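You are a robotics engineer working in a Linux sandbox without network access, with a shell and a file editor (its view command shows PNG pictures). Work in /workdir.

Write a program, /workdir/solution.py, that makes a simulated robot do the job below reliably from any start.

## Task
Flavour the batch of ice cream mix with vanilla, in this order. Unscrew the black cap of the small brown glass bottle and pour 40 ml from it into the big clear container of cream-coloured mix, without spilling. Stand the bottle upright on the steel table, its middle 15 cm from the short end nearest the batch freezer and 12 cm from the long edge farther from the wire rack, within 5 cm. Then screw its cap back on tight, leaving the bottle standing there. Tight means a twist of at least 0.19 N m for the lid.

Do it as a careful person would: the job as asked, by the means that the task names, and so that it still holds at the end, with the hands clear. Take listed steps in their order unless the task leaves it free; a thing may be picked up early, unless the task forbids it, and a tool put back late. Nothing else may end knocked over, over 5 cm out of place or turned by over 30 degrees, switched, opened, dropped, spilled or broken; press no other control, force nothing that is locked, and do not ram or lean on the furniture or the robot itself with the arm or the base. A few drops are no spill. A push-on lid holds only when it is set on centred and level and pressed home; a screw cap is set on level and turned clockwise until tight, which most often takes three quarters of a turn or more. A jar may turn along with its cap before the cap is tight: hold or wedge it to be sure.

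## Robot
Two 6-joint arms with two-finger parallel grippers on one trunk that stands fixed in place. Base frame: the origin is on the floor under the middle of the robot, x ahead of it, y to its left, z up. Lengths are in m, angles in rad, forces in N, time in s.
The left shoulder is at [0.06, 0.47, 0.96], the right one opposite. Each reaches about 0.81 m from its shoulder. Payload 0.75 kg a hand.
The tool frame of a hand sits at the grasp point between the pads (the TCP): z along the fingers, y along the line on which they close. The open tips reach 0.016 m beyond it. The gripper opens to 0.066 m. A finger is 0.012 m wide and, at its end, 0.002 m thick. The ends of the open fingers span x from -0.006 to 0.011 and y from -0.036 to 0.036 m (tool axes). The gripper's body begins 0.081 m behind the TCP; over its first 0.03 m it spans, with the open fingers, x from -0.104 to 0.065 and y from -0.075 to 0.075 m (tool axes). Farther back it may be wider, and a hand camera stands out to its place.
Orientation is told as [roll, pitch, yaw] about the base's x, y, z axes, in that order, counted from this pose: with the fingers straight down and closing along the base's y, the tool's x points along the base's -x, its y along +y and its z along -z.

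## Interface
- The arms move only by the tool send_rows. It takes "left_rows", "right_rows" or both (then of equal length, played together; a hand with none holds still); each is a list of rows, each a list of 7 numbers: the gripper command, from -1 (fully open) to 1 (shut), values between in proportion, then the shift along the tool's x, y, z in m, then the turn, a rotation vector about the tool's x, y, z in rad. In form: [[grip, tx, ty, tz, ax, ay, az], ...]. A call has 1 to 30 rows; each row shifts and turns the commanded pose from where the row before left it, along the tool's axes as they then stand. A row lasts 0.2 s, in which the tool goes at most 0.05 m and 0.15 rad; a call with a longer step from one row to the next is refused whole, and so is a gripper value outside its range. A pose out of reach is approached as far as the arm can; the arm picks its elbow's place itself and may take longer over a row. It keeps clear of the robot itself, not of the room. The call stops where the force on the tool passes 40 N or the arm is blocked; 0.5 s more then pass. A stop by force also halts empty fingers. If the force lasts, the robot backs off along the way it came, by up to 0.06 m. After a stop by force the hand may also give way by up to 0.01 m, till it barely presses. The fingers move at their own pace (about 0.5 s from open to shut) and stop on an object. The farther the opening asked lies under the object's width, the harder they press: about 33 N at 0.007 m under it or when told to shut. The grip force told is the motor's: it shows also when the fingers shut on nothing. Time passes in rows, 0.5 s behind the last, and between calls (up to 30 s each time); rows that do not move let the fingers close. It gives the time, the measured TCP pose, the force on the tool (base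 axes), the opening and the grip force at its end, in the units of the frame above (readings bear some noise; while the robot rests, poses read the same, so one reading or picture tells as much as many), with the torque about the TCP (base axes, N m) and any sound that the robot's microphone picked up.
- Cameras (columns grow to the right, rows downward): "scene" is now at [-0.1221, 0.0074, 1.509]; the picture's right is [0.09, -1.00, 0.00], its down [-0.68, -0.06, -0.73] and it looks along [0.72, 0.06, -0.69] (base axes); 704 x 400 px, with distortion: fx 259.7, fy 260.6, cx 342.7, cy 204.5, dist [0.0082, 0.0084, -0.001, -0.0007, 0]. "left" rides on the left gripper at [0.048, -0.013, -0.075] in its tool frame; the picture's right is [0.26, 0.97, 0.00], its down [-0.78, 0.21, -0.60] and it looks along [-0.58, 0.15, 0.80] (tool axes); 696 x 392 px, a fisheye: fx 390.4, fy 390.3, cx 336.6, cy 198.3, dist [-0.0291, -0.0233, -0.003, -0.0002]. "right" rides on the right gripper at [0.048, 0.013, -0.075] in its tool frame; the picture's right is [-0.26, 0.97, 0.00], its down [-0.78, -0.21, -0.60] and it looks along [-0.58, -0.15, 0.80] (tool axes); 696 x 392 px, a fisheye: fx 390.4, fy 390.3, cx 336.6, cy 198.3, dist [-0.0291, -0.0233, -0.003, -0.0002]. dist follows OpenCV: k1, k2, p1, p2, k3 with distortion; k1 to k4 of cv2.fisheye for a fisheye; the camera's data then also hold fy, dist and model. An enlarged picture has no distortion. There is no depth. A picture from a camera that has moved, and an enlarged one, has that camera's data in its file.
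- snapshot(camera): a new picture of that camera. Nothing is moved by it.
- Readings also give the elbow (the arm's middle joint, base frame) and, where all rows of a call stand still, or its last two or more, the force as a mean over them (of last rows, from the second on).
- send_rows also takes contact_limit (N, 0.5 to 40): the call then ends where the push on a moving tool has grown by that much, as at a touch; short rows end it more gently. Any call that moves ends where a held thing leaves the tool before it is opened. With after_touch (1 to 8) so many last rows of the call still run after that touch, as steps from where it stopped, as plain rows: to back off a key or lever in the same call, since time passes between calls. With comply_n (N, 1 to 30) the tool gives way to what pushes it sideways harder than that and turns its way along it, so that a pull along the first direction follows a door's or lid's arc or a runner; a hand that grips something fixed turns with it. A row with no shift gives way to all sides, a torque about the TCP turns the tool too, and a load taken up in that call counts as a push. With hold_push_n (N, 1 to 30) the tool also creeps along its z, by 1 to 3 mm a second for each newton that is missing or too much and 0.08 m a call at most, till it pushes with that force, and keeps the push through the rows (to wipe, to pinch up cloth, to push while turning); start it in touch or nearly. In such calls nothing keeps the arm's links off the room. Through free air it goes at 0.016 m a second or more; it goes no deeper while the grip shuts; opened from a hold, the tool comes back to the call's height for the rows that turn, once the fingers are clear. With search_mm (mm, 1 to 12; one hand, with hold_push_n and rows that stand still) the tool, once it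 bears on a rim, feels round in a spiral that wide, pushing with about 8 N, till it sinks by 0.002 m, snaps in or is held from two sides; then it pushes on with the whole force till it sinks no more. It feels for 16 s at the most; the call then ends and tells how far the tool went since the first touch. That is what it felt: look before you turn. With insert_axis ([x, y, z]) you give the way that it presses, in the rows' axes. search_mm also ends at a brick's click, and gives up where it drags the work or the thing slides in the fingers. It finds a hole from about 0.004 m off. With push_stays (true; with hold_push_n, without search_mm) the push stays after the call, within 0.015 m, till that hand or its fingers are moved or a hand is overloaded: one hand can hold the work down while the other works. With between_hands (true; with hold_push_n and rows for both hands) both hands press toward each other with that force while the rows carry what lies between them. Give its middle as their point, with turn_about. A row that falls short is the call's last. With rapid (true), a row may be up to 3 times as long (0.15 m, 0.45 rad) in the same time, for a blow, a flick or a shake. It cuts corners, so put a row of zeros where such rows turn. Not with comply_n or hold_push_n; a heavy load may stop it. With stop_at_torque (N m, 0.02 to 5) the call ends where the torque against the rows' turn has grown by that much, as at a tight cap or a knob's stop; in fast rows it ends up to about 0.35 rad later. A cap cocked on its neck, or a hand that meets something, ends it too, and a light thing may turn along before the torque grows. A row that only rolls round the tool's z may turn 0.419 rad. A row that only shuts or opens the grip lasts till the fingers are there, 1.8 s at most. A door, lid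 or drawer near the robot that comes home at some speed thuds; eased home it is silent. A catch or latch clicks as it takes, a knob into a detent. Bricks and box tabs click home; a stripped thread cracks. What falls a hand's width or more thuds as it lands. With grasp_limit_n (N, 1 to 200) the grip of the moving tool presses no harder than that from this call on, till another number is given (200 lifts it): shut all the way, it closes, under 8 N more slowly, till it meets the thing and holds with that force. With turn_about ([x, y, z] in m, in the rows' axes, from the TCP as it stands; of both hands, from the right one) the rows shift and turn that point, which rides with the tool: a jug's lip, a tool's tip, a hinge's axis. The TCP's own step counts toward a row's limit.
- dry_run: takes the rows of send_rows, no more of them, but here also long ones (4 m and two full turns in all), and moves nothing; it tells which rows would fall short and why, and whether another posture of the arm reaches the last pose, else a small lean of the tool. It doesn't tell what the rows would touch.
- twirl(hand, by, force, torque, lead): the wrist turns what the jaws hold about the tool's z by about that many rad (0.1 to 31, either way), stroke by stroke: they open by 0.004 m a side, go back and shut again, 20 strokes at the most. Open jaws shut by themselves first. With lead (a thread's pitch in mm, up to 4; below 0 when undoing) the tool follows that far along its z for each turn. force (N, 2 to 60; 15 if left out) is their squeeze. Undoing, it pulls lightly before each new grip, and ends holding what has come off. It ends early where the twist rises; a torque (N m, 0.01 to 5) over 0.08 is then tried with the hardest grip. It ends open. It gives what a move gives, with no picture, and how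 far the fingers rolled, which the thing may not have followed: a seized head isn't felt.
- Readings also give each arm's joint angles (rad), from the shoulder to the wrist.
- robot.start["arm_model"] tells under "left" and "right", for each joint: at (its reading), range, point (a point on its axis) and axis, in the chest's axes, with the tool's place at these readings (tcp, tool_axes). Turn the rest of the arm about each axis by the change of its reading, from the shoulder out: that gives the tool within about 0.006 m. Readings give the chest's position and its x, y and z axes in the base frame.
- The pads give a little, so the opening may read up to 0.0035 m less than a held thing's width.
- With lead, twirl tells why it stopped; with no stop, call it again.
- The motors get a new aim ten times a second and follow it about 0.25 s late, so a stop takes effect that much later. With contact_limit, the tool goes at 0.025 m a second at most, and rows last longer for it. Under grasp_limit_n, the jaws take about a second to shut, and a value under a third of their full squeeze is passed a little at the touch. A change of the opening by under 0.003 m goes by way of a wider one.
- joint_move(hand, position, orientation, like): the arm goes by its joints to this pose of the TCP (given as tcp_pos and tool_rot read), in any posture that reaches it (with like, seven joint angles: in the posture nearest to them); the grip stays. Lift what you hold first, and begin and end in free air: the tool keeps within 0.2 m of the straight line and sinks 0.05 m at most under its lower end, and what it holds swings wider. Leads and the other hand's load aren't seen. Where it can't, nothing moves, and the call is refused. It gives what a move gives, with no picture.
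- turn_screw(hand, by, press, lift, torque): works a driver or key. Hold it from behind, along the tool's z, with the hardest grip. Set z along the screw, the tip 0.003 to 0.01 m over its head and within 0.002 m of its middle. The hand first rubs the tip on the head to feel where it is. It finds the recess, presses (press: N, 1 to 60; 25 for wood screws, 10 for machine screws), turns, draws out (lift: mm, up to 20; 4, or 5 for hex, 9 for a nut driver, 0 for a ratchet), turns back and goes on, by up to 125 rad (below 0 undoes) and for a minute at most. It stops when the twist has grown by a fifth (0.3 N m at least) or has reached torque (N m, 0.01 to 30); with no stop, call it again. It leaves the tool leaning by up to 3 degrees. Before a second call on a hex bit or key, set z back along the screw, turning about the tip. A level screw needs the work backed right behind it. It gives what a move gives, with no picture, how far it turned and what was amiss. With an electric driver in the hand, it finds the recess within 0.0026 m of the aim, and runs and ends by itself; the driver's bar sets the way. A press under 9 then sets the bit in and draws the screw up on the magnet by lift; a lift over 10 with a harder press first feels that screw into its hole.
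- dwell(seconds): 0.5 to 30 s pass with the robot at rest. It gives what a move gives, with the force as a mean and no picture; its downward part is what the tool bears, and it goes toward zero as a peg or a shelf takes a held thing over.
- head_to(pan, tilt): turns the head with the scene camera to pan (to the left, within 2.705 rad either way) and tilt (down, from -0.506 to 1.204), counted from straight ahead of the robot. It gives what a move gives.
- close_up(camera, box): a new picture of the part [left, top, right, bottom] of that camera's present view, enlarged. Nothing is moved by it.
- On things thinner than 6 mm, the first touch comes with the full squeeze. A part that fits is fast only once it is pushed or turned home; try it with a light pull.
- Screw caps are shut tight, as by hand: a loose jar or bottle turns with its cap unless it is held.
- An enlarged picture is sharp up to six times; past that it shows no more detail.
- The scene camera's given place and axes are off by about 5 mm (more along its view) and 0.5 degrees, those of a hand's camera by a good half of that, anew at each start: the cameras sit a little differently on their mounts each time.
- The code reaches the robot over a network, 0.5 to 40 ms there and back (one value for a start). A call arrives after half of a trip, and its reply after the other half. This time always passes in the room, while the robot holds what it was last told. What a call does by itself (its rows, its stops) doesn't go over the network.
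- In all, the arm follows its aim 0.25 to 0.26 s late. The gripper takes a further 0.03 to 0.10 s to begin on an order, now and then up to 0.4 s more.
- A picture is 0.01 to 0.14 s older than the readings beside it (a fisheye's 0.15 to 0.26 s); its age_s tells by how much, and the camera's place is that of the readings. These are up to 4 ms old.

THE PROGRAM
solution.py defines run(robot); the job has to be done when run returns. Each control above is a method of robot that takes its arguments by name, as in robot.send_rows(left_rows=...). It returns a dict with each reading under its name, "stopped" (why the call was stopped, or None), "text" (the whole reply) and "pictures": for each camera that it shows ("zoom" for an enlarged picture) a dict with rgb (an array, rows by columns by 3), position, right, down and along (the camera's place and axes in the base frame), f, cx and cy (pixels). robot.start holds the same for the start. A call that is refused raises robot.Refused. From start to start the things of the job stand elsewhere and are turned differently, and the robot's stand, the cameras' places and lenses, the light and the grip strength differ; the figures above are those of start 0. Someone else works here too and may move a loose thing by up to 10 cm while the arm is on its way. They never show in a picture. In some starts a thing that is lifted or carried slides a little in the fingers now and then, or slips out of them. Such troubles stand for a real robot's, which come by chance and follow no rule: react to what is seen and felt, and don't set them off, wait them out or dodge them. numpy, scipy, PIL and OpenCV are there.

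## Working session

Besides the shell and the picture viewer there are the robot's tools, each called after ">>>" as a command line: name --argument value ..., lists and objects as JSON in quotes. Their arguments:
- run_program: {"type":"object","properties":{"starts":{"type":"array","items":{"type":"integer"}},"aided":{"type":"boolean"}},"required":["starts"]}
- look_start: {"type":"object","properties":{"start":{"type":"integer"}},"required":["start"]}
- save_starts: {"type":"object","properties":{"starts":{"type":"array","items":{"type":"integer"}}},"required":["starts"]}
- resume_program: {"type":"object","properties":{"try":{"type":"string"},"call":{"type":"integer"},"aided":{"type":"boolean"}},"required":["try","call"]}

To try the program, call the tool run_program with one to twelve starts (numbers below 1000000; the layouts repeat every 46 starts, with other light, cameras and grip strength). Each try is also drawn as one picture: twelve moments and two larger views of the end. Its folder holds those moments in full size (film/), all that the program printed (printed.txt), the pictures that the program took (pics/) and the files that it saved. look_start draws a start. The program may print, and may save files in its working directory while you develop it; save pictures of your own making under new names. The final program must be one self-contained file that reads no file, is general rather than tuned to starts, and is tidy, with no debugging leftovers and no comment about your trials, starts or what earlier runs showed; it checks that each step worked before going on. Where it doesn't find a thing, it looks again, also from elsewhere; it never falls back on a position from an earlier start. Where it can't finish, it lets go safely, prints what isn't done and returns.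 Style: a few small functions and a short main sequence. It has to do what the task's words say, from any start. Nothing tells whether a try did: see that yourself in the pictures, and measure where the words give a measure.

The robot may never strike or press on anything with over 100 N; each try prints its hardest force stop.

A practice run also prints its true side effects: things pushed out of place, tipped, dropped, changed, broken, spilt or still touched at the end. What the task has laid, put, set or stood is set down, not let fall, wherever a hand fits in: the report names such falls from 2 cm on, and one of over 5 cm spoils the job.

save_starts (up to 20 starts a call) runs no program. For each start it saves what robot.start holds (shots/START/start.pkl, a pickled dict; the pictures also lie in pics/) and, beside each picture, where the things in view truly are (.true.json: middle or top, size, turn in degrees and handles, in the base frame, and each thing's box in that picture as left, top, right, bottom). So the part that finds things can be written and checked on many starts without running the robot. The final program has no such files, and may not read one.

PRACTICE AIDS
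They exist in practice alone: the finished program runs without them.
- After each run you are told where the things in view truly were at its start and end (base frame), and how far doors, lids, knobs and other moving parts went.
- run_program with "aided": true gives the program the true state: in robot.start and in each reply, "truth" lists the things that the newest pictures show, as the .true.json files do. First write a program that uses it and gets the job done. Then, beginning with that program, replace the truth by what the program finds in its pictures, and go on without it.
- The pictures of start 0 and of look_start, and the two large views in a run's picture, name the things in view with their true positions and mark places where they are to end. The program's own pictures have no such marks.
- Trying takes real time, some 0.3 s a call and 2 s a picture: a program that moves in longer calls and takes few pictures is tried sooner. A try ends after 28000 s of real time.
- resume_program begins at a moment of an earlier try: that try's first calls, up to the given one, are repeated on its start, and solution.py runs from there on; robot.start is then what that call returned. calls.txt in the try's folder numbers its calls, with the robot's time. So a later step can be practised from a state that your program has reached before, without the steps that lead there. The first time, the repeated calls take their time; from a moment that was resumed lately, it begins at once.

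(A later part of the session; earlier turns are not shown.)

```bash
cd /workdir; cat src/d_fit.py src/d2_bottle.py src/e_arm.py
```

```text
# ---------------------------------------------------------------- fitting a shape in a picture

def outline(pic, shape, foot, axis, spacing=3):
    """Points in view on a round shape's outline, their pixels and their normals there."""
    axes = frame(axis)
    eye = (pic["position"] - foot) @ axes
    points, normals = silhouette(shape, eye)
    if shape in (OPEN_BOTTLE, NECK) and eye[2] > LIP + .03:
        ring = heading(bearing(eye) + np.linspace(-1.4, 1.4, 160))
        points, normals = np.r_[points, ring * MOUTH + UP * LIP], np.r_[normals, ring]
    points = foot + points @ axes.T
    uv = project(pic, points)
    normals = project(pic, points + normals @ axes.T * 1e-4) - uv
    shown = in_view(pic, uv)
    if "held_cap" in pic:
        rays, cap = points - pic["position"], pic["held_cap"] - pic["position"]
        shown &= np.linalg.norm(np.cross(rays, cap), axis=1) > .0168 * np.linalg.norm(rays, axis=1)
    keep = np.flatnonzero(shown)
    keep = keep[np.unique(np.floor(uv[keep] / spacing), axis=0, return_index=True)[1]]
    return points[keep], uv[keep], normals[keep] / np.linalg.norm(normals[keep], axis=1)[:, None]


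def match_outline(pic, shape, foot, axis, reach, lean):
    """The place within reach of foot where the picture's edges suit the shape best.

    Tells the foot, the axis and by how many pixels they may still be off.
    """
    half = (shape[0][1] + shape[-1][1]) / 2
    sight = foot + axis * half - pic["position"]
    view, pixel = frame(sight), np.linalg.norm(sight) / pic["f"]
    step = max(2.5 * pixel, reach.max() / 18)
    grey = tones(pic, step / pixel * .5).mean(2)
    slope = np.dstack(np.gradient(grey)[::-1])
    slope /= np.linalg.norm(slope, axis=2, keepdims=True) + .03
    s = step * np.arange(-(reach.max() // step), reach.max() // step + 1)
    shifts = np.stack(np.meshgrid(s, s), -1).reshape(-1, 2) @ view[:, :2].T
    play = 1 / np.linalg.norm(view[:, 2] / reach)
    shifts -= np.outer(shifts @ (view[:, 2] / reach ** 2) * play ** 2, view[:, 2])
    shifts = shifts[(np.abs(shifts) <= reach).all(1)]
    best = (-9, foot, axis)
    for depth in np.linspace(-1, 1, 5) * min(play, .02):
        for angle in (-lean, 0, lean) if lean > .02 else (0,):
            leant = turned(view[:, 2] * angle) @ axis
            base = foot + view[:, 2] * depth + (axis - leant) * half
            points, _, normals = outline(pic, shape, base, leant, 6)
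            if len(points) < 10:
                continue
            uv = project(pic, points + shifts[:, None])
            found = sample(slope, uv)
            across = (found * normals).sum(-1)
            askew = np.abs(found[..., 0] * normals[:, 1] - found[..., 1] * normals[:, 0])
            suits = np.clip(np.maximum(across, -.5 * across) - askew, 0, 1)
            score = np.where(in_view(pic, uv), suits, .15).mean(1)
            if score.max() > best[0]:
                best = score.max(), base + shifts[score.argmax()], leant
    return *best[1:], 1.5 * step / pixel + 2


def edge_profiles(image, uv, normals, offsets):
    """For each outline point, how clear an edge lies at each offset along its normal."""
    line = uv[:, None] + normals[:, None] * offsets[:, None]
    across, along = normals[:, None], (normals[:, ::-1] * [-1, 1])[:, None]
    outer, inner = [sum(sample(image, line + side * across + k * along) for k in (-1.5, 0, 1.5))
                    for side in (1, -1)]
    step = (outer - inner) / (outer + inner + 132).mean((1, 2), keepdims=True) * 1.15
    strength = np.linalg.norm(step, axis=2) * np.where(step.sum(2) > 0, 1, .5)
    peaks = (strength >= np.roll(strength, 1, 1)) & (strength >= np.roll(strength, -1, 1))
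    peaks[:, [0, -1]] = False
    return peaks * strength ** 2 / (strength ** 2 + .06 ** 2)


def fit(pic, shape, foot, axis, reach, lean=.06):
    """A round shape's foot and axis near the given ones, and the share of its outline seen.

    reach tells how far the shape may lie off, for all or for each of x, y and z; lean is the
    same for its axis. The search tries many small moves at once, in ever finer rounds.
    """
    image = cv2.GaussianBlur(pic["rgb"].astype(np.float32), (0, 0), .9)
    half, reach = (shape[0][1] + shape[-1][1]) / 2, np.ones(3) * reach
    prior, stiffness = (foot + axis * half, axis), 3 / np.r_[reach, lean, lean] ** 2
    foot, axis, spread = match_outline(pic, shape, foot, axis, reach, lean)
    trials = np.r_[np.zeros((1, 5)), np.random.default_rng(0).normal(size=(2500, 5))]
    for spread in np.geomspace(spread, .35, 8):
        points, uv, normals = outline(pic, shape, foot, axis, 4)
        if len(points) < 10:
            return foot, axis, 0.0
        offsets = np.linspace(-1, 1, 61) * max(3 * spread, 3)
        edges = edge_profiles(image, uv, normals, offsets)
        blur = np.exp(-.5 * ((offsets - offsets[:, None]) / max(spread / 3, .5)) ** 2)
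        suits = (edges[:, None] * blur).max(2)
        pivots, middle = frame(axis)[:, :2], foot + axis * half
        moves = [*np.eye(3), *(np.cross(p, points - middle) for p in pivots.T)]
        jacobian = np.stack([((project(pic, points + m * 1e-5) - uv) * normals).sum(1) * 1e5
                             for m in moves], 1)
        tightness = jacobian.T @ jacobian * 3 / len(points) / spread ** 2 + np.diag(stiffness)
        changes = trials @ np.linalg.inv(np.linalg.cholesky(tightness))
        index = np.clip(np.round(changes @ jacobian.T / offsets[31]) + 30, 0, 60).astype(int)
        home = np.r_[prior[0] - middle, np.cross(axis, prior[1]) @ pivots]
        score = suits[np.arange(len(points)), index].mean(1) - .015 * (changes - home) ** 2 @ stiffness
        change = changes[np.argsort(score)[-6:]].mean(0)
        axis = turned(pivots @ change[3:]) @ axis
        foot = middle + change[:3] - axis * half
    return foot, axis, float(np.mean(edges[:, 18:43].max(1) > .3))


def enlarge(robot, camera, pic, shape, foot, axis, margin):
    """A new picture of the shape and its surroundings, enlarged where that gains anything."""
    points = outline(pic, shape, foot, axis)[0]
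    if len(points) > 10:
        uv, pad = project(pic, points), margin * pic["f"] / np.linalg.norm(foot - pic["position"])
        low = np.maximum(uv.min(0) - pad, 0)
        high = np.minimum(uv.max(0) + pad, np.array(pic["rgb"].shape[1::-1]) - 1)
        if (high - low).max() < 260:
            box = [float(v) for v in (*low, *high)]
            return robot.close_up(camera=camera, box=box)["pictures"]["zoom"]
    return robot.snapshot(camera=camera)["pictures"][camera]


def mounted(pic, sign, error):
    """A hand camera's picture placed in the tool frame, given its mount's error."""
    along = unit([-.5767, -.1526 * sign, .8026])
    axes = turned(error[3:]) @ frame(along, np.array([-.2558 * sign, .9667, 0]))
    return dict(pic, position=np.array([.0483, .0126 * sign, -.0746]) + error[:3],
                right=axes[:, 0], down=axes[:, 1], along=axes[:, 2])


def mount_error(pic, sign):
    """How a hand camera sits on its mount, told by the edges of the open fingers."""
    corners = np.array([[.0199, .0544, -.036], [.0085, .0333, .0175],
                        [-.0016, .033, .0167], [-.0178, .0372, -.0315]])
    spans = np.linspace(.35, .9, 14), np.linspace(.12, .9, 8), np.linspace(.1, .9, 14)
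    edges = [(a + (b - a) * t, b - a) for a, b, s in zip(corners, corners[1:], spans) for t in s]
    points, tangents = np.array(edges).transpose(1, 0, 2)
    points, tangents = np.r_[points, points * [1, -1, 1]], np.r_[tangents, tangents * [-1, 1, -1]]
    error = np.zeros(6)
    nominal = mounted(pic, sign, error)
    along = project(nominal, points + tangents * 1e-3) - project(nominal, points)
    normals = along[:, ::-1] * [-1, 1] / np.linalg.norm(along, axis=1)[:, None]
    s = np.arange(-.009, .0091, .0007)
    shifts = np.stack(np.meshgrid(s, s, s), -1).reshape(-1, 3)
    uv, grey = project(nominal, points - shifts[:, None]), tones(pic).mean(2)
    contrast = sample(grey, uv + normals * 3) - sample(grey, uv - normals * 3)
    error[:3] = shifts[np.clip(contrast, -.5, .5).mean(1).argmax()]
    grey = cv2.GaussianBlur(pic["rgb"].mean(2).astype(np.float32), (0, 0), .8)
    for width in (4, 3, 2):
        offsets = np.arange(-width, width + .01, .2)
        line = project(mounted(pic, sign, error), points)[:, None] + normals[:, None] * offsets[:, None]
        contrast = sample(grey, line + normals[:, None]) - sample(grey, line - normals[:, None])
        found, clear = line[np.arange(len(line)), contrast.argmax(1)], contrast.max(1) > 8

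        def misses(x):
            miss = ((project(mounted(pic, sign, x), points) - found) * normals).sum(1)
            return np.r_[miss * clear, x / np.repeat([.006, .004], 3)]

        error = least_squares(misses, error, loss="soft_l1", f_scale=.5, x_scale=1e-3).x
    return error


# ---------------------------------------------------------------- the bottle's label and contents

def label_bearing(pic, foot):
    """The direction in which the label faces; where none of it shows, that is away from the eye."""
    grey, near = tones(pic).mean(2), bearing(pic["position"] - foot)
    around = near + np.linspace(-1.15, 1.15, 41)
    wall = foot + .0295 * heading(around)[:, None] + UP * np.linspace(.035, .068, 15)[:, None]
    glass = foot + .0295 * heading(around)[:, None] + UP * np.linspace(.008, .014, 3)[:, None]
    bright = np.percentile(sample(grey, project(pic, wall)), 70, axis=1)
    bright -= np.percentile(sample(grey, project(pic, glass)), 30)
    middles = near + np.linspace(-np.pi, np.pi, 72, endpoint=False)
    covered = np.abs(wrap(middles[:, None] - around)) < LABEL_WIDTH / 2
    score = covered @ np.clip(bright - .55, -.25, .25)
    return bearing(heading(middles[score > score.max() - .3]).sum(0))


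def liquid_surface(pic, foot, axis, lowest, highest):
    """The liquid's level in the bottle, the true upward direction, and how clear the line is.

    Above the level the glass glows red; below it, it is all but black.
    """
    axes = frame(axis, pic["position"] - foot)
    around, heights = np.linspace(-.75, .75, 61), np.arange(lowest - .0006, highest + .0006, .0002)
    slopes = np.linspace(-.06, .06, 25)
    red, green = np.moveaxis(tones(pic, 1.2), 2, 0)[:2]
    scores = []
    for slope in slopes:
        z = heights[:, None] + slope * BORE * np.sin(around)
        wall = (np.interp(z, *np.array(GLASS).T[::-1]) - WALL)[..., None] * heading(around)
        uv = project(pic, foot + (wall + UP * z[..., None]) @ axes.T)
        steps = [(np.roll(v, -3, 0) - np.roll(v, 3, 0))[3:-3]
                 for v in (sample(red, uv), sample(red - green, uv))]
        step = np.maximum(np.minimum(steps[0], 1.5 * steps[1]), 0)
        scores.append((step / (step + .15)).mean(1))
    i, j = np.unravel_index(np.argmax(scores), np.shape(scores))
    return heights[j + 3], unit(axis - slopes[i] * axes[:, 1]), scores[i][j]


def read_level(pic, foot, axis, lowest, highest):
    level, up, clear = liquid_surface(pic, foot, axis, lowest, highest)
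    if clear < .2:
        raise Trouble("the liquid's level is not to be seen")
    return level, up


def wears_cap(pic, foot):
    cap = fit(pic, CAP, foot + UP * .1245, UP, (.001, .001, .002), .005)[2]
    return cap > fit(pic, NECK, foot, UP, .001, .005)[2] - .2


def contents(level):
    heights = np.arange(.003, level, .00002)
    return (np.pi * (np.interp(heights, *np.array(GLASS).T[::-1]) - WALL) ** 2).sum() * 20


def brim_tilt(volume):
    """The tilt at which the bottle holds just that much."""
    return 1.2985 + .00219 * (199.5 - volume)


# ---------------------------------------------------------------- the arms

UPPER_ARM, FOREARM, HAND, ELBOW_OFFSET = .3059, .300, .1997, .1974
FINGERS_DOWN = np.diag([-1.0, 1, -1])
STICTION = np.array([.0015, .014, 0, .006, .006, .006, .010])      # each joint's lag, either way
OPEN, AJAR, SHUT = -1.0, -0.3, 1.0


def difference(start, end):
    return np.r_[end[0] - start[0], Rotation.from_matrix(end[1] @ start[1].T).as_rotvec()]


class Arm:
    """One arm with its camera. A pose is (position, axes) of the tool."""

    def __init__(self, robot, side, readings):
        self.robot, self.side, self.readings = robot, side, readings
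        self.sign = 1 if side == "right" else -1
        self.shoulder = np.array([.06, -.47 * self.sign, .96])
        self.grip, self.slack, self.ordered = OPEN, np.zeros(7), np.zeros(3)
        self.load, self.up, self.width = None, UP, 0.0
        self.lens = robot.start["pictures"][side]
        self.mount = mount_error(self.lens, self.sign)

    def read(self, name):
        return np.array(self.readings[f"{self.side}_{name}"])

    def pose(self):
        return self.read("tcp_pos"), Rotation.from_euler("xyz", self.read("tool_rot")).as_matrix() @ FINGERS_DOWN

    def outward(self, point):
        return bearing(point - self.shoulder)

    def forward(self, q):
        base = turned(UP * self.sign * q[0])
        forearm = base @ turned([0, q[1] + q[3], 0])
        axes = forearm @ Rotation.from_euler("ZYZ", q[4:] * [self.sign, 1, self.sign]).as_matrix()
        upper = base @ turned([0, q[1] + ELBOW_OFFSET, 0])
        return self.shoulder + UPPER_ARM * upper[:, 2] + FOREARM * forearm[:, 2] + HAND * axes[:, 2], axes

    def inverse(self, pose):
        """Joint angles for a pose, with the forearm twisted least."""
        wrist = pose[0] - HAND * pose[1][:, 2] - self.shoulder
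        span, slope = np.linalg.norm(wrist), np.arctan2(np.hypot(*wrist[:2]), wrist[2])
        upper, lower = [np.arccos(np.clip((a * a + span * span - b * b) / (2 * a * span), -1, 1))
                        for a, b in ((UPPER_ARM, FOREARM), (FOREARM, UPPER_ARM))]
        hand = (turned(UP * bearing(wrist)) @ turned([0, slope + lower, 0])).T @ pose[1]
        twist = np.arctan(hand[1, 2] / hand[0, 2]) if abs(hand[2, 2]) < 1 - 1e-6 else 0.0
        hand = turned(-UP * twist) @ hand
        bend, roll = np.arctan2(hand[0, 2], hand[2, 2]), np.arctan2(hand[1, 0], hand[1, 1])
        return [self.sign * bearing(wrist), slope - upper - ELBOW_OFFSET, 0.0,
                upper + lower + ELBOW_OFFSET, self.sign * twist, bend, self.sign * roll]

    def note(self, reply):
        """Take in a reply's readings; a change of the opening means that the load has slipped."""
        self.readings.update(reply)
        before, self.width = self.width, float(self.read("grip_width"))
        if self.load and abs(self.width - before) > .004:
            raise Trouble(f"what the {self.side} hand held has slipped")

    def wait(self, seconds=.5):
        self.note(self.robot.dwell(seconds=seconds))

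    def send(self, rows, **options):
        """Play rows of shifts and turns; tells whether they were stopped."""
        for i in range(0, len(rows), 30):
            batch = [[self.grip, *map(float, row)] for row in rows[i:i + 30]]
            self.note(self.robot.send_rows(**{f"{self.side}_rows": batch}, **options))
            if self.readings["stopped"]:
                self.slack = np.zeros(7)
                return True
        return False

    def set_grip(self, grip):
        self.grip = grip
        self.send(np.zeros((2, 6)))
        return self.width

    def follow(self, poses, pace=.02):
        """Go along straight lines through the poses."""
        (position, axes), rows = self.pose(), []
        for end in poses:
            turn = Rotation.from_matrix(axes.T @ end[1]).as_rotvec()
            count = int(max(np.linalg.norm(end[0] - position) / pace, np.linalg.norm(turn) / .12)) + 1
            for _ in range(count):
                rows.append([*((end[0] - position) @ axes / count), *(turn / count)])
                axes = axes @ turned(turn / count)
            self.ordered, position = self.ordered + end[0] - position, end[0]
        return self.send(rows + [np.zeros(6)])

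    def jacobian(self):
        q = self.read("joint angles")
        return np.array([difference(self.forward(q), self.forward(q + 1e-5 * e)) * 1e5
                         for e in np.eye(7)]).T

    def rest(self):
        """Take the joints' lag off the command, lest the arm creep on, and bear down a little."""
        (position, axes), lag = self.pose(), self.jacobian() @ self.slack
        self.follow([(position - lag[:3] - UP * .002, turned(-lag[3:]) @ axes)])
        self.slack = np.zeros(7)

    def nudge(self, pose, pace=.02):
        """One move toward the pose, longer by the lag of each joint that has to reverse."""
        q, jacobian, scale = self.read("joint angles"), self.jacobian(), np.repeat([1, .15], 3)
        scaled = jacobian * scale[:, None]
        wanted = np.linalg.solve(scaled.T @ scaled + .012 ** 2 * np.eye(7),
                                 scaled.T @ (difference(self.pose(), pose) * scale))
        moving = np.abs(wanted) > [.0008, .0012, 1, .002, .005, .004, .005]
        take_up = np.where(moving, np.sign(wanted) * STICTION - self.slack, 0)
        extra = jacobian @ take_up
        if self.follow([(pose[0] + extra[:3], turned(extra[3:]) @ pose[1])], pace):
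            return True
        left_over = np.where(np.abs(wanted) < .03, wanted - (self.read("joint angles") - q), np.sign(wanted))
        self.slack = np.clip(self.slack + take_up + left_over, -STICTION, STICTION)
        return False

    def settle(self, pose, within=.0012, pace=.02):
        """Bring the tool to the pose despite sag and friction."""
        for attempt in range(10):
            error = difference(self.pose(), pose) * (1 - attempt / 14)
            if np.linalg.norm(error[:3]) < within and np.linalg.norm(error[3:]) < 10 * within:
                return
            if self.nudge(pose, min(pace, .006) if attempt and self.stretched() else pace):
                self.check_stop()
        if np.linalg.norm(self.pose()[0] - pose[0]) > .004 + 2 * within:
            raise Trouble(f"the {self.side} arm does not get where it should")

    def swing(self, pose, like=None):
        """Go to the pose by the joints, in a posture that suits like; failing that, straight."""
        angles = Rotation.from_matrix(pose[1] @ FINGERS_DOWN).as_euler("xyz")
        before = self.read("joint angles")
        try:
            self.note(self.robot.joint_move(
                hand=self.side, position=pose[0].tolist(), orientation=angles.tolist(),
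                like=[float(q) for q in self.inverse(like or pose)]))
        except self.robot.Refused:
            return self.settle(pose, .02)
        self.slack = np.sign(self.read("joint angles") - before) * STICTION
        if self.readings["stopped"]:
            self.check_stop()
            self.settle(pose, .02, .01)

    def stretched(self):
        return self.read("joint angles")[3] < 1.3

    def check_stop(self):
        """A stop means trouble, except in a stretched arm: its friction alone reads as a push."""
        if not self.stretched():
            raise Trouble(f"the {self.side} arm was stopped: {self.readings['stopped']}")

    def shift(self, offset, within=.004, pace=.02):
        position, axes = self.pose()
        self.settle((position + offset, axes), within, pace)

    def touch_down(self, path, depth=.025):
        """Lower the tool along path(height) till it stops following; tells whether it did.

        Height 0 is where the touch is expected, and it is sought down to -depth.
        """
        base, up = path(0)[0], unit(path(.01)[0] - path(0)[0])
        heights, lags = [(self.pose()[0] - base) @ up], []
        while heights[-1] > -depth and not self.nudge(path(heights[-1] - .004), pace=.0025):
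            heights.append((self.pose()[0] - base) @ up)
            lags.append(heights[-1] - self.ordered @ up)
            push = lags[-1] - min(lags)
            if heights[-2] - heights[-1] < .0015 and push > (.005 if heights[-1] < .004 else .013):
                self.send([[*(up @ self.pose()[1] * push), 0, 0, 0]])
                break
        return heights[-1] > -depth

    def placed(self, pic):
        pic, (position, axes) = mounted(pic, self.sign, self.mount), self.pose()
        return dict(pic, position=position + axes @ pic["position"],
                    **{k: axes @ pic[k] for k in ("right", "down", "along")})

    def look(self, shape, foot, axis, reach, lean):
        """Find a thing near the given place in a new picture: (picture, foot, axis)."""
        self.wait()         # pictures are older than readings
        margin = np.max(reach) + .004
        pic = self.placed(enlarge(self.robot, self.side, self.placed(self.lens), shape, foot, axis, margin))
        if self.load and self.load.shape is CAP and shape is not CAP:
            position, axes = self.pose()
            pic["held_cap"] = position + axes @ (self.load.foot + self.load.axis * .0075)
        foot, axis, seen = fit(pic, shape, foot, axis, reach, lean)
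        if seen < .45:
            raise Trouble(f"the {self.side} camera does not see the thing where it was")
        return pic, foot, axis
```

```bash
cd /workdir; cat src/f_pose.py
```

```text
# ---------------------------------------------------------------- poses and approaches

Hold = namedtuple("Hold", "shape foot axis")        # a thing's place in the tool frame
PITCH, GRIP_HEIGHT = np.radians(12), .072
CAP_HOLD = Hold(CAP, UP * .019, -UP)
SIDE_AXIS = -np.array([np.cos(PITCH), 0, np.sin(PITCH)])
SIDE_FOOT = -GRIP_HEIGHT * SIDE_AXIS - [0, 0, .003]


def side_yaw(arm, point):
    """The fingers point away from the shoulder; close to it, the wrist has to stand aside."""
    return arm.outward(point) + np.clip((.47 - apart(point, arm.shoulder)) * 4.2, 0, .55)


def side_pose(arm, foot, up, gap=0.0, hold=Hold(None, SIDE_FOOT, SIDE_AXIS)):
    """The pose that holds a bottle by its body, or stands short of that by gap."""
    ahead = heading(side_yaw(arm, foot + up * GRIP_HEIGHT))
    pitch = np.arcsin(up @ ahead) - np.arcsin(hold.axis[2])
    axes = frame(ahead * np.cos(pitch) - UP * np.sin(pitch), -up)
    return foot - axes @ (hold.foot + [0, 0, gap]), axes


def standoff(arm, place):
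    """How far a level hand keeps from the bottle when it comes down or goes up."""
    return np.clip(apart(place, arm.shoulder) - .33, .11, .19)


def top_pose(arm, top, up, turn, gap=0.0):
    """The pose that holds a cap from above, the hand's motor turned that far from outward."""
    position, ahead = top + up * (.004 + gap), heading(arm.outward(top))
    axes = frame(-up, -heading(arm.outward(top) + turn))
    for _ in range(40):
        if np.linalg.norm(position - HAND * axes[:, 2] - arm.shoulder) > .598:
            axes = turned(np.cross(ahead, UP) * .01) @ axes
    return position, axes


def hand_turn(arm):
    position, axes = arm.pose()
    return wrap(bearing(-axes[:, 0]) - arm.outward(position))


def free_turns(arm, place, container):
    """The widest range in which the hand turns over a place with its motor clear of the container."""
    turns = np.linspace(-2.8, 2.8, 57)
    room = apart(place + .107 * heading(arm.outward(place) + turns), container) - .165
    runs = np.split(turns, np.flatnonzero(room < min(0, np.median(room))))
    return max(runs, key=len)[[1, -1]]


def unskewed(arm, pose):
    """A level pose turned to point away from the shoulder: only so may a load be swung."""
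    return pose[0], turned(UP * wrap(arm.outward(pose[0]) - bearing(pose[1][:, 2]))) @ pose[1]


def fold(arm, yaw):
    """Draw the hand in, level and high above everything on the table, and point it toward yaw."""
    pitch = -np.arcsin(arm.load.axis[2]) if arm.load else PITCH
    if arm.load:
        position, axes = unskewed(arm, arm.pose())
        arm.settle((position + UP * max(0, TABLE_Z + .16 - position[2]), axes), .01, .012)
    for ahead in heading(np.array([arm.read("joint angles")[0] * arm.sign, yaw])):
        axes = frame(ahead * np.cos(pitch) - UP * np.sin(pitch), -UP)
        pose = arm.shoulder + ahead * .36 + UP * .38, axes
        if np.linalg.norm(difference(arm.pose(), pose)) > .08:
            arm.swing(pose)


def above(arm, place, turn):
    """The pose over a place in which the hand's body clears the container's rim."""
    return top_pose(arm, place * [1, 1, 0] + UP * (TABLE_Z + .22), UP, turn)


def hover(arm, place, turn):
    """Bring the hand, fingers down, to well above a place."""
    if arm.load:
        arm.settle(above(arm, arm.pose()[0], hand_turn(arm)), .015)
        twist(arm, hand_turn(arm) - turn, pace=.35)
        arm.settle(above(arm, place, turn), .015)
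    else:
        fold(arm, arm.outward(place))
        near = arm.shoulder + .3 * heading(arm.outward(place)) + UP * .2
        arm.swing(top_pose(arm, near, UP, turn))
        arm.swing(above(arm, place, turn))


def withdraw(arm):
    """Take the hand out of the way, first straight off what it was at."""
    position, axes = arm.pose()
    if position[2] < 1.2 and axes[2, 2] < -.7:
        if position[2] < TABLE_Z + .2:
            arm.settle(above(arm, position, hand_turn(arm)), .02)
        near = arm.shoulder + .3 * heading(arm.outward(position)) + UP * .24
        arm.swing(top_pose(arm, near, UP, hand_turn(arm)))
    elif position[2] < 1.2:
        arm.settle((position - axes[:, 2] * .04, axes), .02, .006)
        arm.settle((position - axes[:, 2] * standoff(arm, position), axes), .025, .015)
    fold(arm, .3 * arm.sign)


def close_in(arm, shape, foot, up, pose_at, gaps, lean=.06):
    """Go through the gaps toward a thing, looking at each; tells what the last look showed."""
    for gap, reach in zip(gaps, (.03, .008, .005)):
        arm.settle(pose_at(foot, up, gap), .004)
        pic, foot, up = arm.look(shape, foot, up, reach, lean)
    return pic, foot, up


def grip(arm, width):
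    if abs(arm.set_grip(SHUT) - width) > .003:
        raise Trouble(f"the {arm.side} hand has not got hold")


def look_at_load(arm, reach):
    """Measure anew how the load sits in the fingers; returns the picture, if it shows the load."""
    shape, foot, axis = arm.load
    arm.wait()
    lens = mounted(arm.lens, arm.sign, arm.mount)
    pic = enlarge(arm.robot, arm.side, lens, shape, foot, axis, reach)
    pic = mounted(pic, arm.sign, arm.mount)
    fits = [fit(pic, shape, foot, axis, (reach, .001, reach), .04)]
    if shape is not CAP and fits[0][2] < .6:
        for axis in turned(np.outer([-.2, 0, .2], [0, 1, 0])) @ SIDE_AXIS:
            fits += [fit(pic, shape, -(GRIP_HEIGHT + slide) * axis - UP * .003, axis, .012, .2)
                     for slide in (.002, .02, .04)]
    foot, axis, seen = max(fits, key=lambda found: found[2])
    if seen > .45:
        arm.load = Hold(shape, foot, axis)
        return pic


def has_slid(arm):
    """Whether the bottle has slid so far that the camera sees its level against the label."""
    _, foot, axis = arm.load
    eye = mounted(arm.lens, arm.sign, arm.mount)["position"]
    return (eye - foot) @ axis > .052 or -foot @ axis > .08 or abs(axis[1]) > .08


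def twist(arm, angle, lead=0.0, pace=.25, **options):
    """Roll the hand clockwise, following a thread of that lead; tells whether it was stopped."""
    count = int(abs(angle) / pace) + 1
    return arm.send([np.array([0, 0, lead / (2 * np.pi), 0, 0, 1]) * angle / count] * count, **options)


def regrip(arm, turn):
    position = arm.pose()[0]
    arm.set_grip(AJAR)
    twist(arm, hand_turn(arm) - turn, pace=.35)
    arm.settle((position, arm.pose()[1]), .002, .005)
    grip(arm, CAP_WIDTH)
```

```bash
cd /workdir; cat src/g_job.py
```

```text
# ---------------------------------------------------------------- the job

class Job:
    """What is known of the table, and the steps. Each step starts by looking, with both hands away."""

    def __init__(self, robot):
        self.robot, self.readings = robot, dict(robot.start)
        self.arms = [Arm(robot, side, self.readings) for side in ("right", "left")]
        self.worker = self.helper = self.table = self.container = self.bottle = None
        self.cap = self.full = self.level = self.up = None
        self.shape, self.offset = CAPPED_BOTTLE, np.zeros(3)
        self.tipped, self.poured, self.lag = False, 0.0, 0.0

    def views(self):
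        """Pictures from the head, each further one with the head turned otherwise."""
        yield self.robot.snapshot(camera="scene")["pictures"]["scene"]
        for pan, tilt in ((-.45, .8), (.35, .8), (0, .75)):
            self.robot.head_to(pan=pan, tilt=tilt)
            self.readings.update(self.robot.dwell(seconds=.5))
            yield self.robot.snapshot(camera="scene")["pictures"]["scene"]

    def spot(self, pic, shape, expected):
        """A thing's foot, looked for where expected and then all over; and an enlarged picture."""
        for guess in ([expected] if expected is not None else []) + [None]:
            if guess is None:
                score, guess = find_cap(pic, self.table, self.bottle) if shape is CAP else (
                    find_bottle(pic, self.table, shape))
                if score < .25:
                    break
            zoom = enlarge(self.robot, "scene", pic, shape, guess, UP, .025)
            foot, _, seen = fit(zoom, shape, guess, UP, (.02, .02, .0005), .005)
            if seen > .5:
                return foot, zoom
        return None, None

    def locate(self, shape, expected):
        for pic in self.views():
            foot, zoom = self.spot(pic, shape, expected)
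            if foot is not None:
                return foot, zoom
        raise Trouble(f"the {'cap' if shape is CAP else 'bottle'} is not to be seen standing")

    def locate_container(self):
        for pic in self.views():
            score, place = find_container(pic, self.container)
            if score > 1.1:
                self.container = place
                return pic
        raise Trouble("the container of mix is not to be seen")

    def survey(self):
        self.locate_container()
        for pic in self.views():
            score, self.table = find_table(pic, self.container)
            if score > .6:
                goal = self.table.point(*GOAL_ON_TABLE)
                self.worker, self.helper = sorted(self.arms, key=lambda a: apart(goal, a.shoulder))
                return
        raise Trouble("the table's corner is not to be seen")

    def places(self):
        return self.table.point(*np.meshgrid(np.arange(.04, .41, .004), np.arange(.04, .24, .004))
                                ).reshape(-1, 3)

    def awkwardness(self, places):
        """How far places lie outside the clear patch where both hands can work on the bottle."""
        along, inward = self.table.coordinates(places).T
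        near, far = apart(places, self.worker.shoulder), apart(places, self.helper.shoulder)
        excess = [.06 - along, along - .3, .05 - inward, inward - .16, .37 - near,
                  2 * (near - .505), .52 - far, far - .745, .22 - apart(places, self.container)]
        if self.cap is not None:
            excess.append(.125 - apart(places, self.cap))
        return np.maximum(excess, 0).sum(0)

    def handy_place(self, near, within):
        places = self.places()
        places = places[apart(places, near) < within]
        return places[np.argmin(self.awkwardness(places) + .1 * apart(places, near))]

    def goal(self):
        return self.handy_place(self.table.point(*GOAL_ON_TABLE), .027)

    def cap_place(self):
        """A free place for the cap, off the worker's ways to the bottle and to its goal."""
        places, arm = self.places(), self.worker
        along, inward = self.table.coordinates(places).T
        room = [apart(places, self.container) - .2, along - .03, inward - .03,
                apart(places, self.table.point(*SOAP_ON_TABLE)) - .17,
                .53 - apart(places, arm.shoulder), apart(places, arm.shoulder) - .22]
        for foot in (self.bottle, self.goal()):
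            way = foot - np.arange(0, .3, .01)[:, None] * heading(side_yaw(arm, foot))
            room += [apart(places, foot) - .125, apart(places[:, None], way).min(1) - .065]
        return places[np.min(room, 0).argmax()]

    def hold_bottle(self, arm):
        """Grip the standing bottle by its body; tells what the last look at it showed."""
        fold(arm, arm.outward(self.bottle))
        arm.swing(side_pose(arm, self.bottle + UP * .1, UP, standoff(arm, self.bottle)),
                  side_pose(arm, self.bottle, UP))
        pic, foot, up = close_in(arm, self.shape, self.bottle, UP,
                                 lambda *at: side_pose(arm, *at), (.11, .06, .025))
        short = np.clip(apart(foot, arm.shoulder) - .72, 0, .008)
        arm.settle(side_pose(arm, foot, up, short), pace=.008)
        grip(arm, BOTTLE_WIDTH)
        arm.rest()
        return pic, foot, up

    def lift_bottle(self, arm):
        pic, foot, up = self.hold_bottle(arm)
        if self.shape is OPEN_BOTTLE and not self.tipped:
            self.full = self.level = read_level(pic, foot, up, .05, .095)[0]
        back = turned(-UP * arm.outward(foot))
        self.offset, arm.up = back @ (foot - self.bottle), back @ up
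        arm.load = Hold(self.shape, SIDE_FOOT, SIDE_AXIS)
        arm.shift(UP * .025, .008, .008)

    def stand_bottle(self, arm, place):
        """Take the held bottle to a place, low over the table or else round by above; set it down."""
        def pose_at(point, height):
            ahead = turned(UP * arm.outward(point))
            return side_pose(arm, point + ahead @ self.offset + UP * height, ahead @ arm.up, 0, arm.load)

        here = arm.pose()[0]
        if here[2] > TABLE_Z + .2:
            fold(arm, arm.outward(place))
            arm.swing(unskewed(arm, pose_at(place, .07)))
        else:
            steps = int(apart(here, place) / .08) + 2
            for point in np.linspace([*here[:2], TABLE_Z], place, steps)[1:]:
                arm.settle(pose_at(point, .028), .015, .015)
        look_at_load(arm, .008)
        arm.settle(pose_at(place, .016), .004, .01)
        if not arm.touch_down(lambda height: pose_at(place, height)):
            raise Trouble("the bottle does not meet the table")
        self.bottle, arm.load = place, None
        arm.set_grip(OPEN)
        withdraw(arm)

    def carry_bottle(self, wrong, target):
        """Move the bottle to target() for as long as its place is wrong; returns a picture of it."""
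        for _ in range(4):
            self.locate_container()
            self.bottle, zoom = self.locate(self.shape, self.bottle)
            if not wrong():
                return zoom
            spans = [apart(np.array([self.bottle, target()]), a.shoulder) for a in self.arms]
            arm = self.arms[np.argmin([max(s.max() - .66, (.42 - s.min()) / 2, 0) for s in spans])]
            self.lift_bottle(arm)
            self.stand_bottle(arm, target())
        raise Trouble("the bottle does not stay where it is put")

    def roomy_turn(self, place):
        """The hand's turn over a place that keeps its motor farthest from container and bottle."""
        turns = np.linspace(*free_turns(self.worker, place, self.container), 30)
        motors = place + .1 * heading(self.worker.outward(place) + turns)
        room = [apart(motors, self.container) - .11, apart(motors, self.bottle) - .03,
                apart(motors, self.table.point(*SOAP_ON_TABLE)) - .04]
        return turns[np.min(room, 0).argmax()]

    def lay_cap(self):
        """Set the held cap down on a free place of the table."""
        arm, place = self.worker, self.cap_place()
        turn, up = self.roomy_turn(place), turned(UP * arm.outward(place)) @ self.top_up
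        top = place + UP * (.015 + self.top_rise)
        hover(arm, place, turn)
        arm.settle(top_pose(arm, top, up, turn, .016), .004)
        if not arm.touch_down(lambda height: top_pose(arm, top, up, turn, height)):
            raise Trouble("the cap does not meet the table")
        self.cap, arm.load = place, None
        arm.set_grip(OPEN)
        withdraw(arm)

    def grip_top(self, turn):
        """Grip the standing bottle's cap, or its neck, from above."""
        arm, height = self.worker, self.shape[-1][1]
        hover(arm, self.bottle, turn)
        _, foot, up = close_in(arm, self.shape, self.bottle, UP,
                               lambda f, u, gap: top_pose(arm, f + u * height, u, turn, gap), (.06, .02))
        arm.settle(top_pose(arm, foot + up * height, up, turn), pace=.008)
        grip(arm, CAP_WIDTH if self.shape is CAPPED_BOTTLE else 2 * MOUTH)
        self.top_up, self.top_rise = turned(-UP * arm.outward(foot)) @ up, foot[2] - TABLE_Z

    def label_error(self, zoom):
        """The turn that would take the label away from the worker, which has to see the liquid."""
        return wrap(side_yaw(self.worker, self.bottle) - label_bearing(zoom, self.bottle))

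    def grip_and_turn(self, angle):
        first, last = free_turns(self.worker, self.bottle, self.container)
        self.grip_top(first if angle >= 0 else last)
        if abs(angle) > .4:
            twist(self.worker, -np.clip(angle - np.sign(angle) * .25, first - last, last - first))

    def make_handy(self):
        return self.carry_bottle(
            lambda: self.awkwardness(self.bottle) > self.awkwardness(self.places()).min() + .02,
            lambda: self.handy_place(self.bottle, 1))

    def unscrew(self):
        if self.shape is CAPPED_BOTTLE:
            self.take_cap_off()
            self.lay_cap()
        self.cap = self.locate(CAP, self.cap)[0]
        if apart(self.cap, self.goal()) < .11:
            self.make_handy()
            self.take_cap()
            self.lay_cap()

    def take_cap_off(self):
        arm = self.worker
        self.grip_and_turn(self.label_error(self.make_handy()))
        self.hold_bottle(self.helper)
        first, last = free_turns(arm, self.bottle, self.container)
        for stroke in range(1, 10):
            regrip(arm, first)
            twist(arm, first - last, LEAD)
            if stroke * (last - first) > 4 and self.cap_comes_off():
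                break
        else:
            raise Trouble("the cap does not come off")
        self.shape, arm.load = OPEN_BOTTLE, CAP_HOLD
        arm.settle(top_pose(arm, arm.pose()[0] + UP * .02, UP, last), .008)
        self.helper.set_grip(OPEN)
        withdraw(self.helper)

    def cap_comes_off(self):
        before = self.worker.pose()
        gap = before[0][2] - self.helper.pose()[0][2]
        self.worker.nudge((before[0] - before[1][:, 2] * .018, before[1]), .004)
        rise = self.worker.pose()[0][2] - self.helper.pose()[0][2] - gap
        if rise > .011 and self.worker.width > CAP_WIDTH - .005:
            return True
        self.worker.set_grip(AJAR)
        self.worker.settle(before)
        return False

    def pouring_pose(self):
        """Upright over the container, so far to one side that the mouth tips to its middle."""
        arm = self.worker
        span = apart(self.container, arm.shoulder)
        yaw = arm.outward(self.container) - arm.sign * .06 / span
        foot = arm.shoulder * [1, 1, 0] + min(span - .015, .69) * heading(yaw) + UP * (TABLE_Z + .313)
        return side_pose(arm, foot, turned(UP * yaw) @ arm.up, 0, arm.load)

    def over_container(self):
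        """Bring the held bottle upright over the container, and look that this is still there."""
        arm = self.worker
        for _ in range(5):
            self.locate_container()
            pose = self.pouring_pose()
            error = difference(arm.pose(), pose)
            if np.linalg.norm(error[:3]) < .015:
                return arm.settle((arm.pose()[0], pose[1]), .002)
            if np.linalg.norm(error[:3]) > .05:
                arm.swing((pose[0] + UP * .03, pose[1]))
            arm.settle(pose, .006)
        raise Trouble("the bottle does not get over the container")

    def gauge(self):
        """Read how much has been poured; tells whether the bottle's seat allows that."""
        arm = self.worker
        for _ in range(2):
            self.over_container()
            axis, pic = arm.load.axis, look_at_load(arm, .005)
            if not pic or has_slid(arm):
                return False
            if np.linalg.norm(arm.load.axis - axis) < .015:
                break
        drop = .02 if self.tipped else .002
        self.level, up = read_level(pic, *arm.load[1:], self.level - drop, self.level + .002)
        if not self.tipped:
            self.full = self.level = (self.full + self.level) / 2
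            self.up = arm.pose()[1] @ unit(up + arm.load.axis)
        self.poured = contents(self.full) - contents(self.level)
        return True

    def roll_to(self, tilt, pace):
        arm = self.worker
        rolls = np.arange(0, 1.7, .001) * -arm.sign
        rises = turned(rolls[:, None] * UP) @ arm.load.axis @ arm.pose()[1].T @ self.up
        roll = rolls[np.argmin(np.abs(rises - np.cos(tilt)))]
        if abs(roll) > .001 and twist(arm, roll, pace=pace):
            arm.check_stop()

    def tip(self, tilt):
        """Roll the bottle to a tilt, let it run and right it; tells the tilt reached."""
        arm, upright, self.tipped = self.worker, self.worker.pose(), True
        try:
            self.roll_to(tilt - .13, .15)
            seat = arm.load
            if look_at_load(arm, .005) and np.linalg.norm(arm.load.axis - seat.axis) < .015:
                arm.load = seat
            for short, pace in ((.025, .03), (.007, .015), (.003, .015)):
                self.roll_to(tilt - short, pace)
            arm.wait(2.5)
            return np.arccos(arm.pose()[1] @ arm.load.axis @ self.up)
        finally:
            arm.follow([upright])

    def dose(self):
        """Pour in ever smaller portions, for as long as the bottle sits well in the fingers."""
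        arm, readable = self.worker, self.gauge()
        for _ in range(10):
            if not readable or self.poured > ENOUGH:
                return
            if self.lag > .08:
                break
            before = self.poured
            portion = (DOSE - before) * (.55 if before < 5 else .8)
            reached = self.tip(brim_tilt(contents(self.level) - portion) + self.lag)
            axis, readable = arm.load.axis, self.gauge()
            if readable and np.linalg.norm(arm.load.axis - axis) < .015:
                late = reached - brim_tilt(contents(self.level))
                self.lag = late if self.poured - before > 1.5 else max(self.lag, late) + .003
        raise Trouble("the vanilla does not run as it should")

    def pour(self):
        arm = self.worker
        for _ in range(8):
            if self.poured > ENOUGH:
                return
            if arm.load:
                self.stand_bottle(arm, self.goal())
            zoom = self.carry_bottle(lambda: not .3 < apart(self.bottle, arm.shoulder) < .68, self.goal)
            if abs(self.label_error(zoom)) > 1.1:
                self.grip_and_turn(self.label_error(self.make_handy()))
                self.let_go()
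            self.lift_bottle(arm)
            fold(arm, arm.outward(self.container))
            self.dose()
        raise Trouble("the bottle keeps sliding in the fingers")

    def stand(self):
        if self.worker.load:
            self.locate_container()
            self.stand_bottle(self.worker, self.goal())
        goal = self.table.point(*GOAL_ON_TABLE)
        self.carry_bottle(lambda: apart(self.bottle, goal) > .038 or apart(self.bottle, self.goal()) > .02,
                          self.goal)

    def take_cap(self):
        arm = self.worker
        self.cap = self.locate(CAP, self.cap)[0]
        turn, up = self.roomy_turn(self.cap), turned(UP * arm.outward(self.cap)) @ self.top_up
        hover(arm, self.cap, turn)
        _, foot, _ = close_in(arm, CAP, self.cap + UP * self.top_rise, up,
                           lambda f, _, gap: top_pose(arm, f + up * .015, up, turn, gap), (.06, .02), .01)
        arm.settle(top_pose(arm, foot + up * .015, up, turn), pace=.005)
        grip(arm, CAP_WIDTH)
        self.cap, arm.load = None, CAP_HOLD

    def set_cap(self, turn):
        """Lower the held cap onto the neck, not onto its rim; tells the cap's top and axis."""
        arm = self.worker
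        foot, up = self.bottle + UP * self.top_rise, turned(UP * arm.outward(self.bottle)) @ self.top_up

        def pose_at(foot, up, gap):
            position, axes = top_pose(arm, foot + up * .141, up, turn, gap)
            return position + axes @ (CAP_HOLD.foot - arm.load.foot), axes

        arm.settle(pose_at(foot, up, .055), .01)
        look_at_load(arm, .005)
        _, foot, up = close_in(arm, OPEN_BOTTLE, foot, up, pose_at, (.055, .04))
        for _ in range(7):
            for gap in (.028, .016):
                arm.settle(pose_at(foot, up, gap), .0012, .005)
                foot = arm.look(NECK, foot, up, .003, .003)[1]
            arm.settle(pose_at(foot, up, .013), .0007, .005)
            arm.touch_down(lambda height: pose_at(foot, up, height + .006), .016)
            foot = arm.look(NECK, foot, up, .003, .003)[1]
            look_at_load(arm, .003)
            if (arm.pose()[0] - pose_at(foot, up, 0)[0]) @ up < .004:
                self.shape, arm.load = CAPPED_BOTTLE, None
                return foot + up * .141, up
        raise Trouble("the cap does not go onto the neck")

    def screw_on(self):
        """Begins by finding the cap, and by taking it off again where a try has failed."""
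        arm = self.worker
        self.unscrew()
        self.stand()
        last, first = free_turns(arm, self.bottle, self.container)
        self.take_cap()
        hover(arm, self.bottle, first)
        steadied = apart(self.bottle, self.helper.shoulder) < .775
        if steadied:
            self.hold_bottle(self.helper)
        top, up = self.set_cap(first)
        arm.set_grip(AJAR)
        arm.settle(top_pose(arm, top, up, first), .0015, .005)
        grip(arm, CAP_WIDTH)
        arm.nudge(top_pose(arm, top, up, first, -.002))
        if self.tighten(first, last, {} if steadied else {"hold_push_n": 22}) < 3.6:
            raise Trouble("the cap sticks before it is home")
        self.let_go()

    def tighten(self, first, last, press):
        """Turn the cap stroke by stroke till it stands firm; tells how far it went."""
        arm, total, stopped = self.worker, 0.0, False
        for _ in range(14):
            start = hand_turn(arm)
            if stopped and self.stands_firm(press):
                return total
            stopped = not stopped and twist(arm, start - last, LEAD, .12, stop_at_torque=.25, **press)
            total += start - hand_turn(arm)
            if hand_turn(arm) - last < .7:
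                regrip(arm, first)
        raise Trouble("the cap does not get tight")

    def stands_firm(self, press):
        """Turn on by small steps, and tell whether the cap withstands the hand."""
        arm, torques = self.worker, []
        while len(torques) < 20 and not twist(arm, .03, **press):
            torques.append(arm.read("wrist_torque")[2])
            if min(torques[-2:]) > .45 and len(torques) > 1:
                return True
        return np.median(torques[-5:] or [0]) > .3

    def check(self):
        goal = self.table.point(*GOAL_ON_TABLE)
        self.carry_bottle(lambda: apart(self.bottle, goal) > .044, self.goal)

    def let_go(self):
        """Set down what is held, open both hands and take them away."""
        self.readings.update(self.robot.dwell(seconds=.5))
        for arm in sorted(self.arms, key=lambda a: (a.load is not None, a.pose()[1][2, 2])):
            arm.width = float(arm.read("grip_width"))
            if arm.load and arm.width > .012:
                look_at_load(arm, .008)
                self.lay_cap() if arm.load.shape is CAP else self.stand_bottle(arm, self.bottle)
            arm.load = None
            if arm.width > .012:
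                arm.set_grip(OPEN)
            withdraw(arm)
            arm.set_grip(OPEN)

    def recover(self):
        """Let go after trouble, and look whether the cap is on the bottle."""
        self.let_go()
        if self.bottle is not None and self.cap is None:
            self.bottle, zoom = self.locate(self.shape, self.bottle)
            self.shape = CAPPED_BOTTLE if wears_cap(zoom, self.bottle) else OPEN_BOTTLE


def attempt(name, step, robot):
    """Run a step; tells whether it worked."""
    try:
        step()
        return True
    except (Trouble, robot.Refused) as trouble:
        print(f"Could not {name}: {trouble}.")
        return False


def run(robot):
    job = Job(robot)
    steps = [("clear the view", job.let_go), ("find the things", job.survey),
             ("unscrew the cap", job.unscrew), ("pour the vanilla", job.pour),
             ("stand the bottle at its place", job.stand), ("screw the cap on", job.screw_on),
             ("see the bottle at its place", job.check)]
    for number, (name, step) in enumerate(steps):
        for _ in range(6):
            if attempt(name, step, robot):
                break
            any(attempt("let go", job.recover, robot) for _ in range(3))
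        else:
            print("Not done:", ", ".join(name for name, _ in steps[number:]))
            return
    print(f"Poured {job.poured:.0f} ml; the bottle stands at its place, its cap tight.")
```

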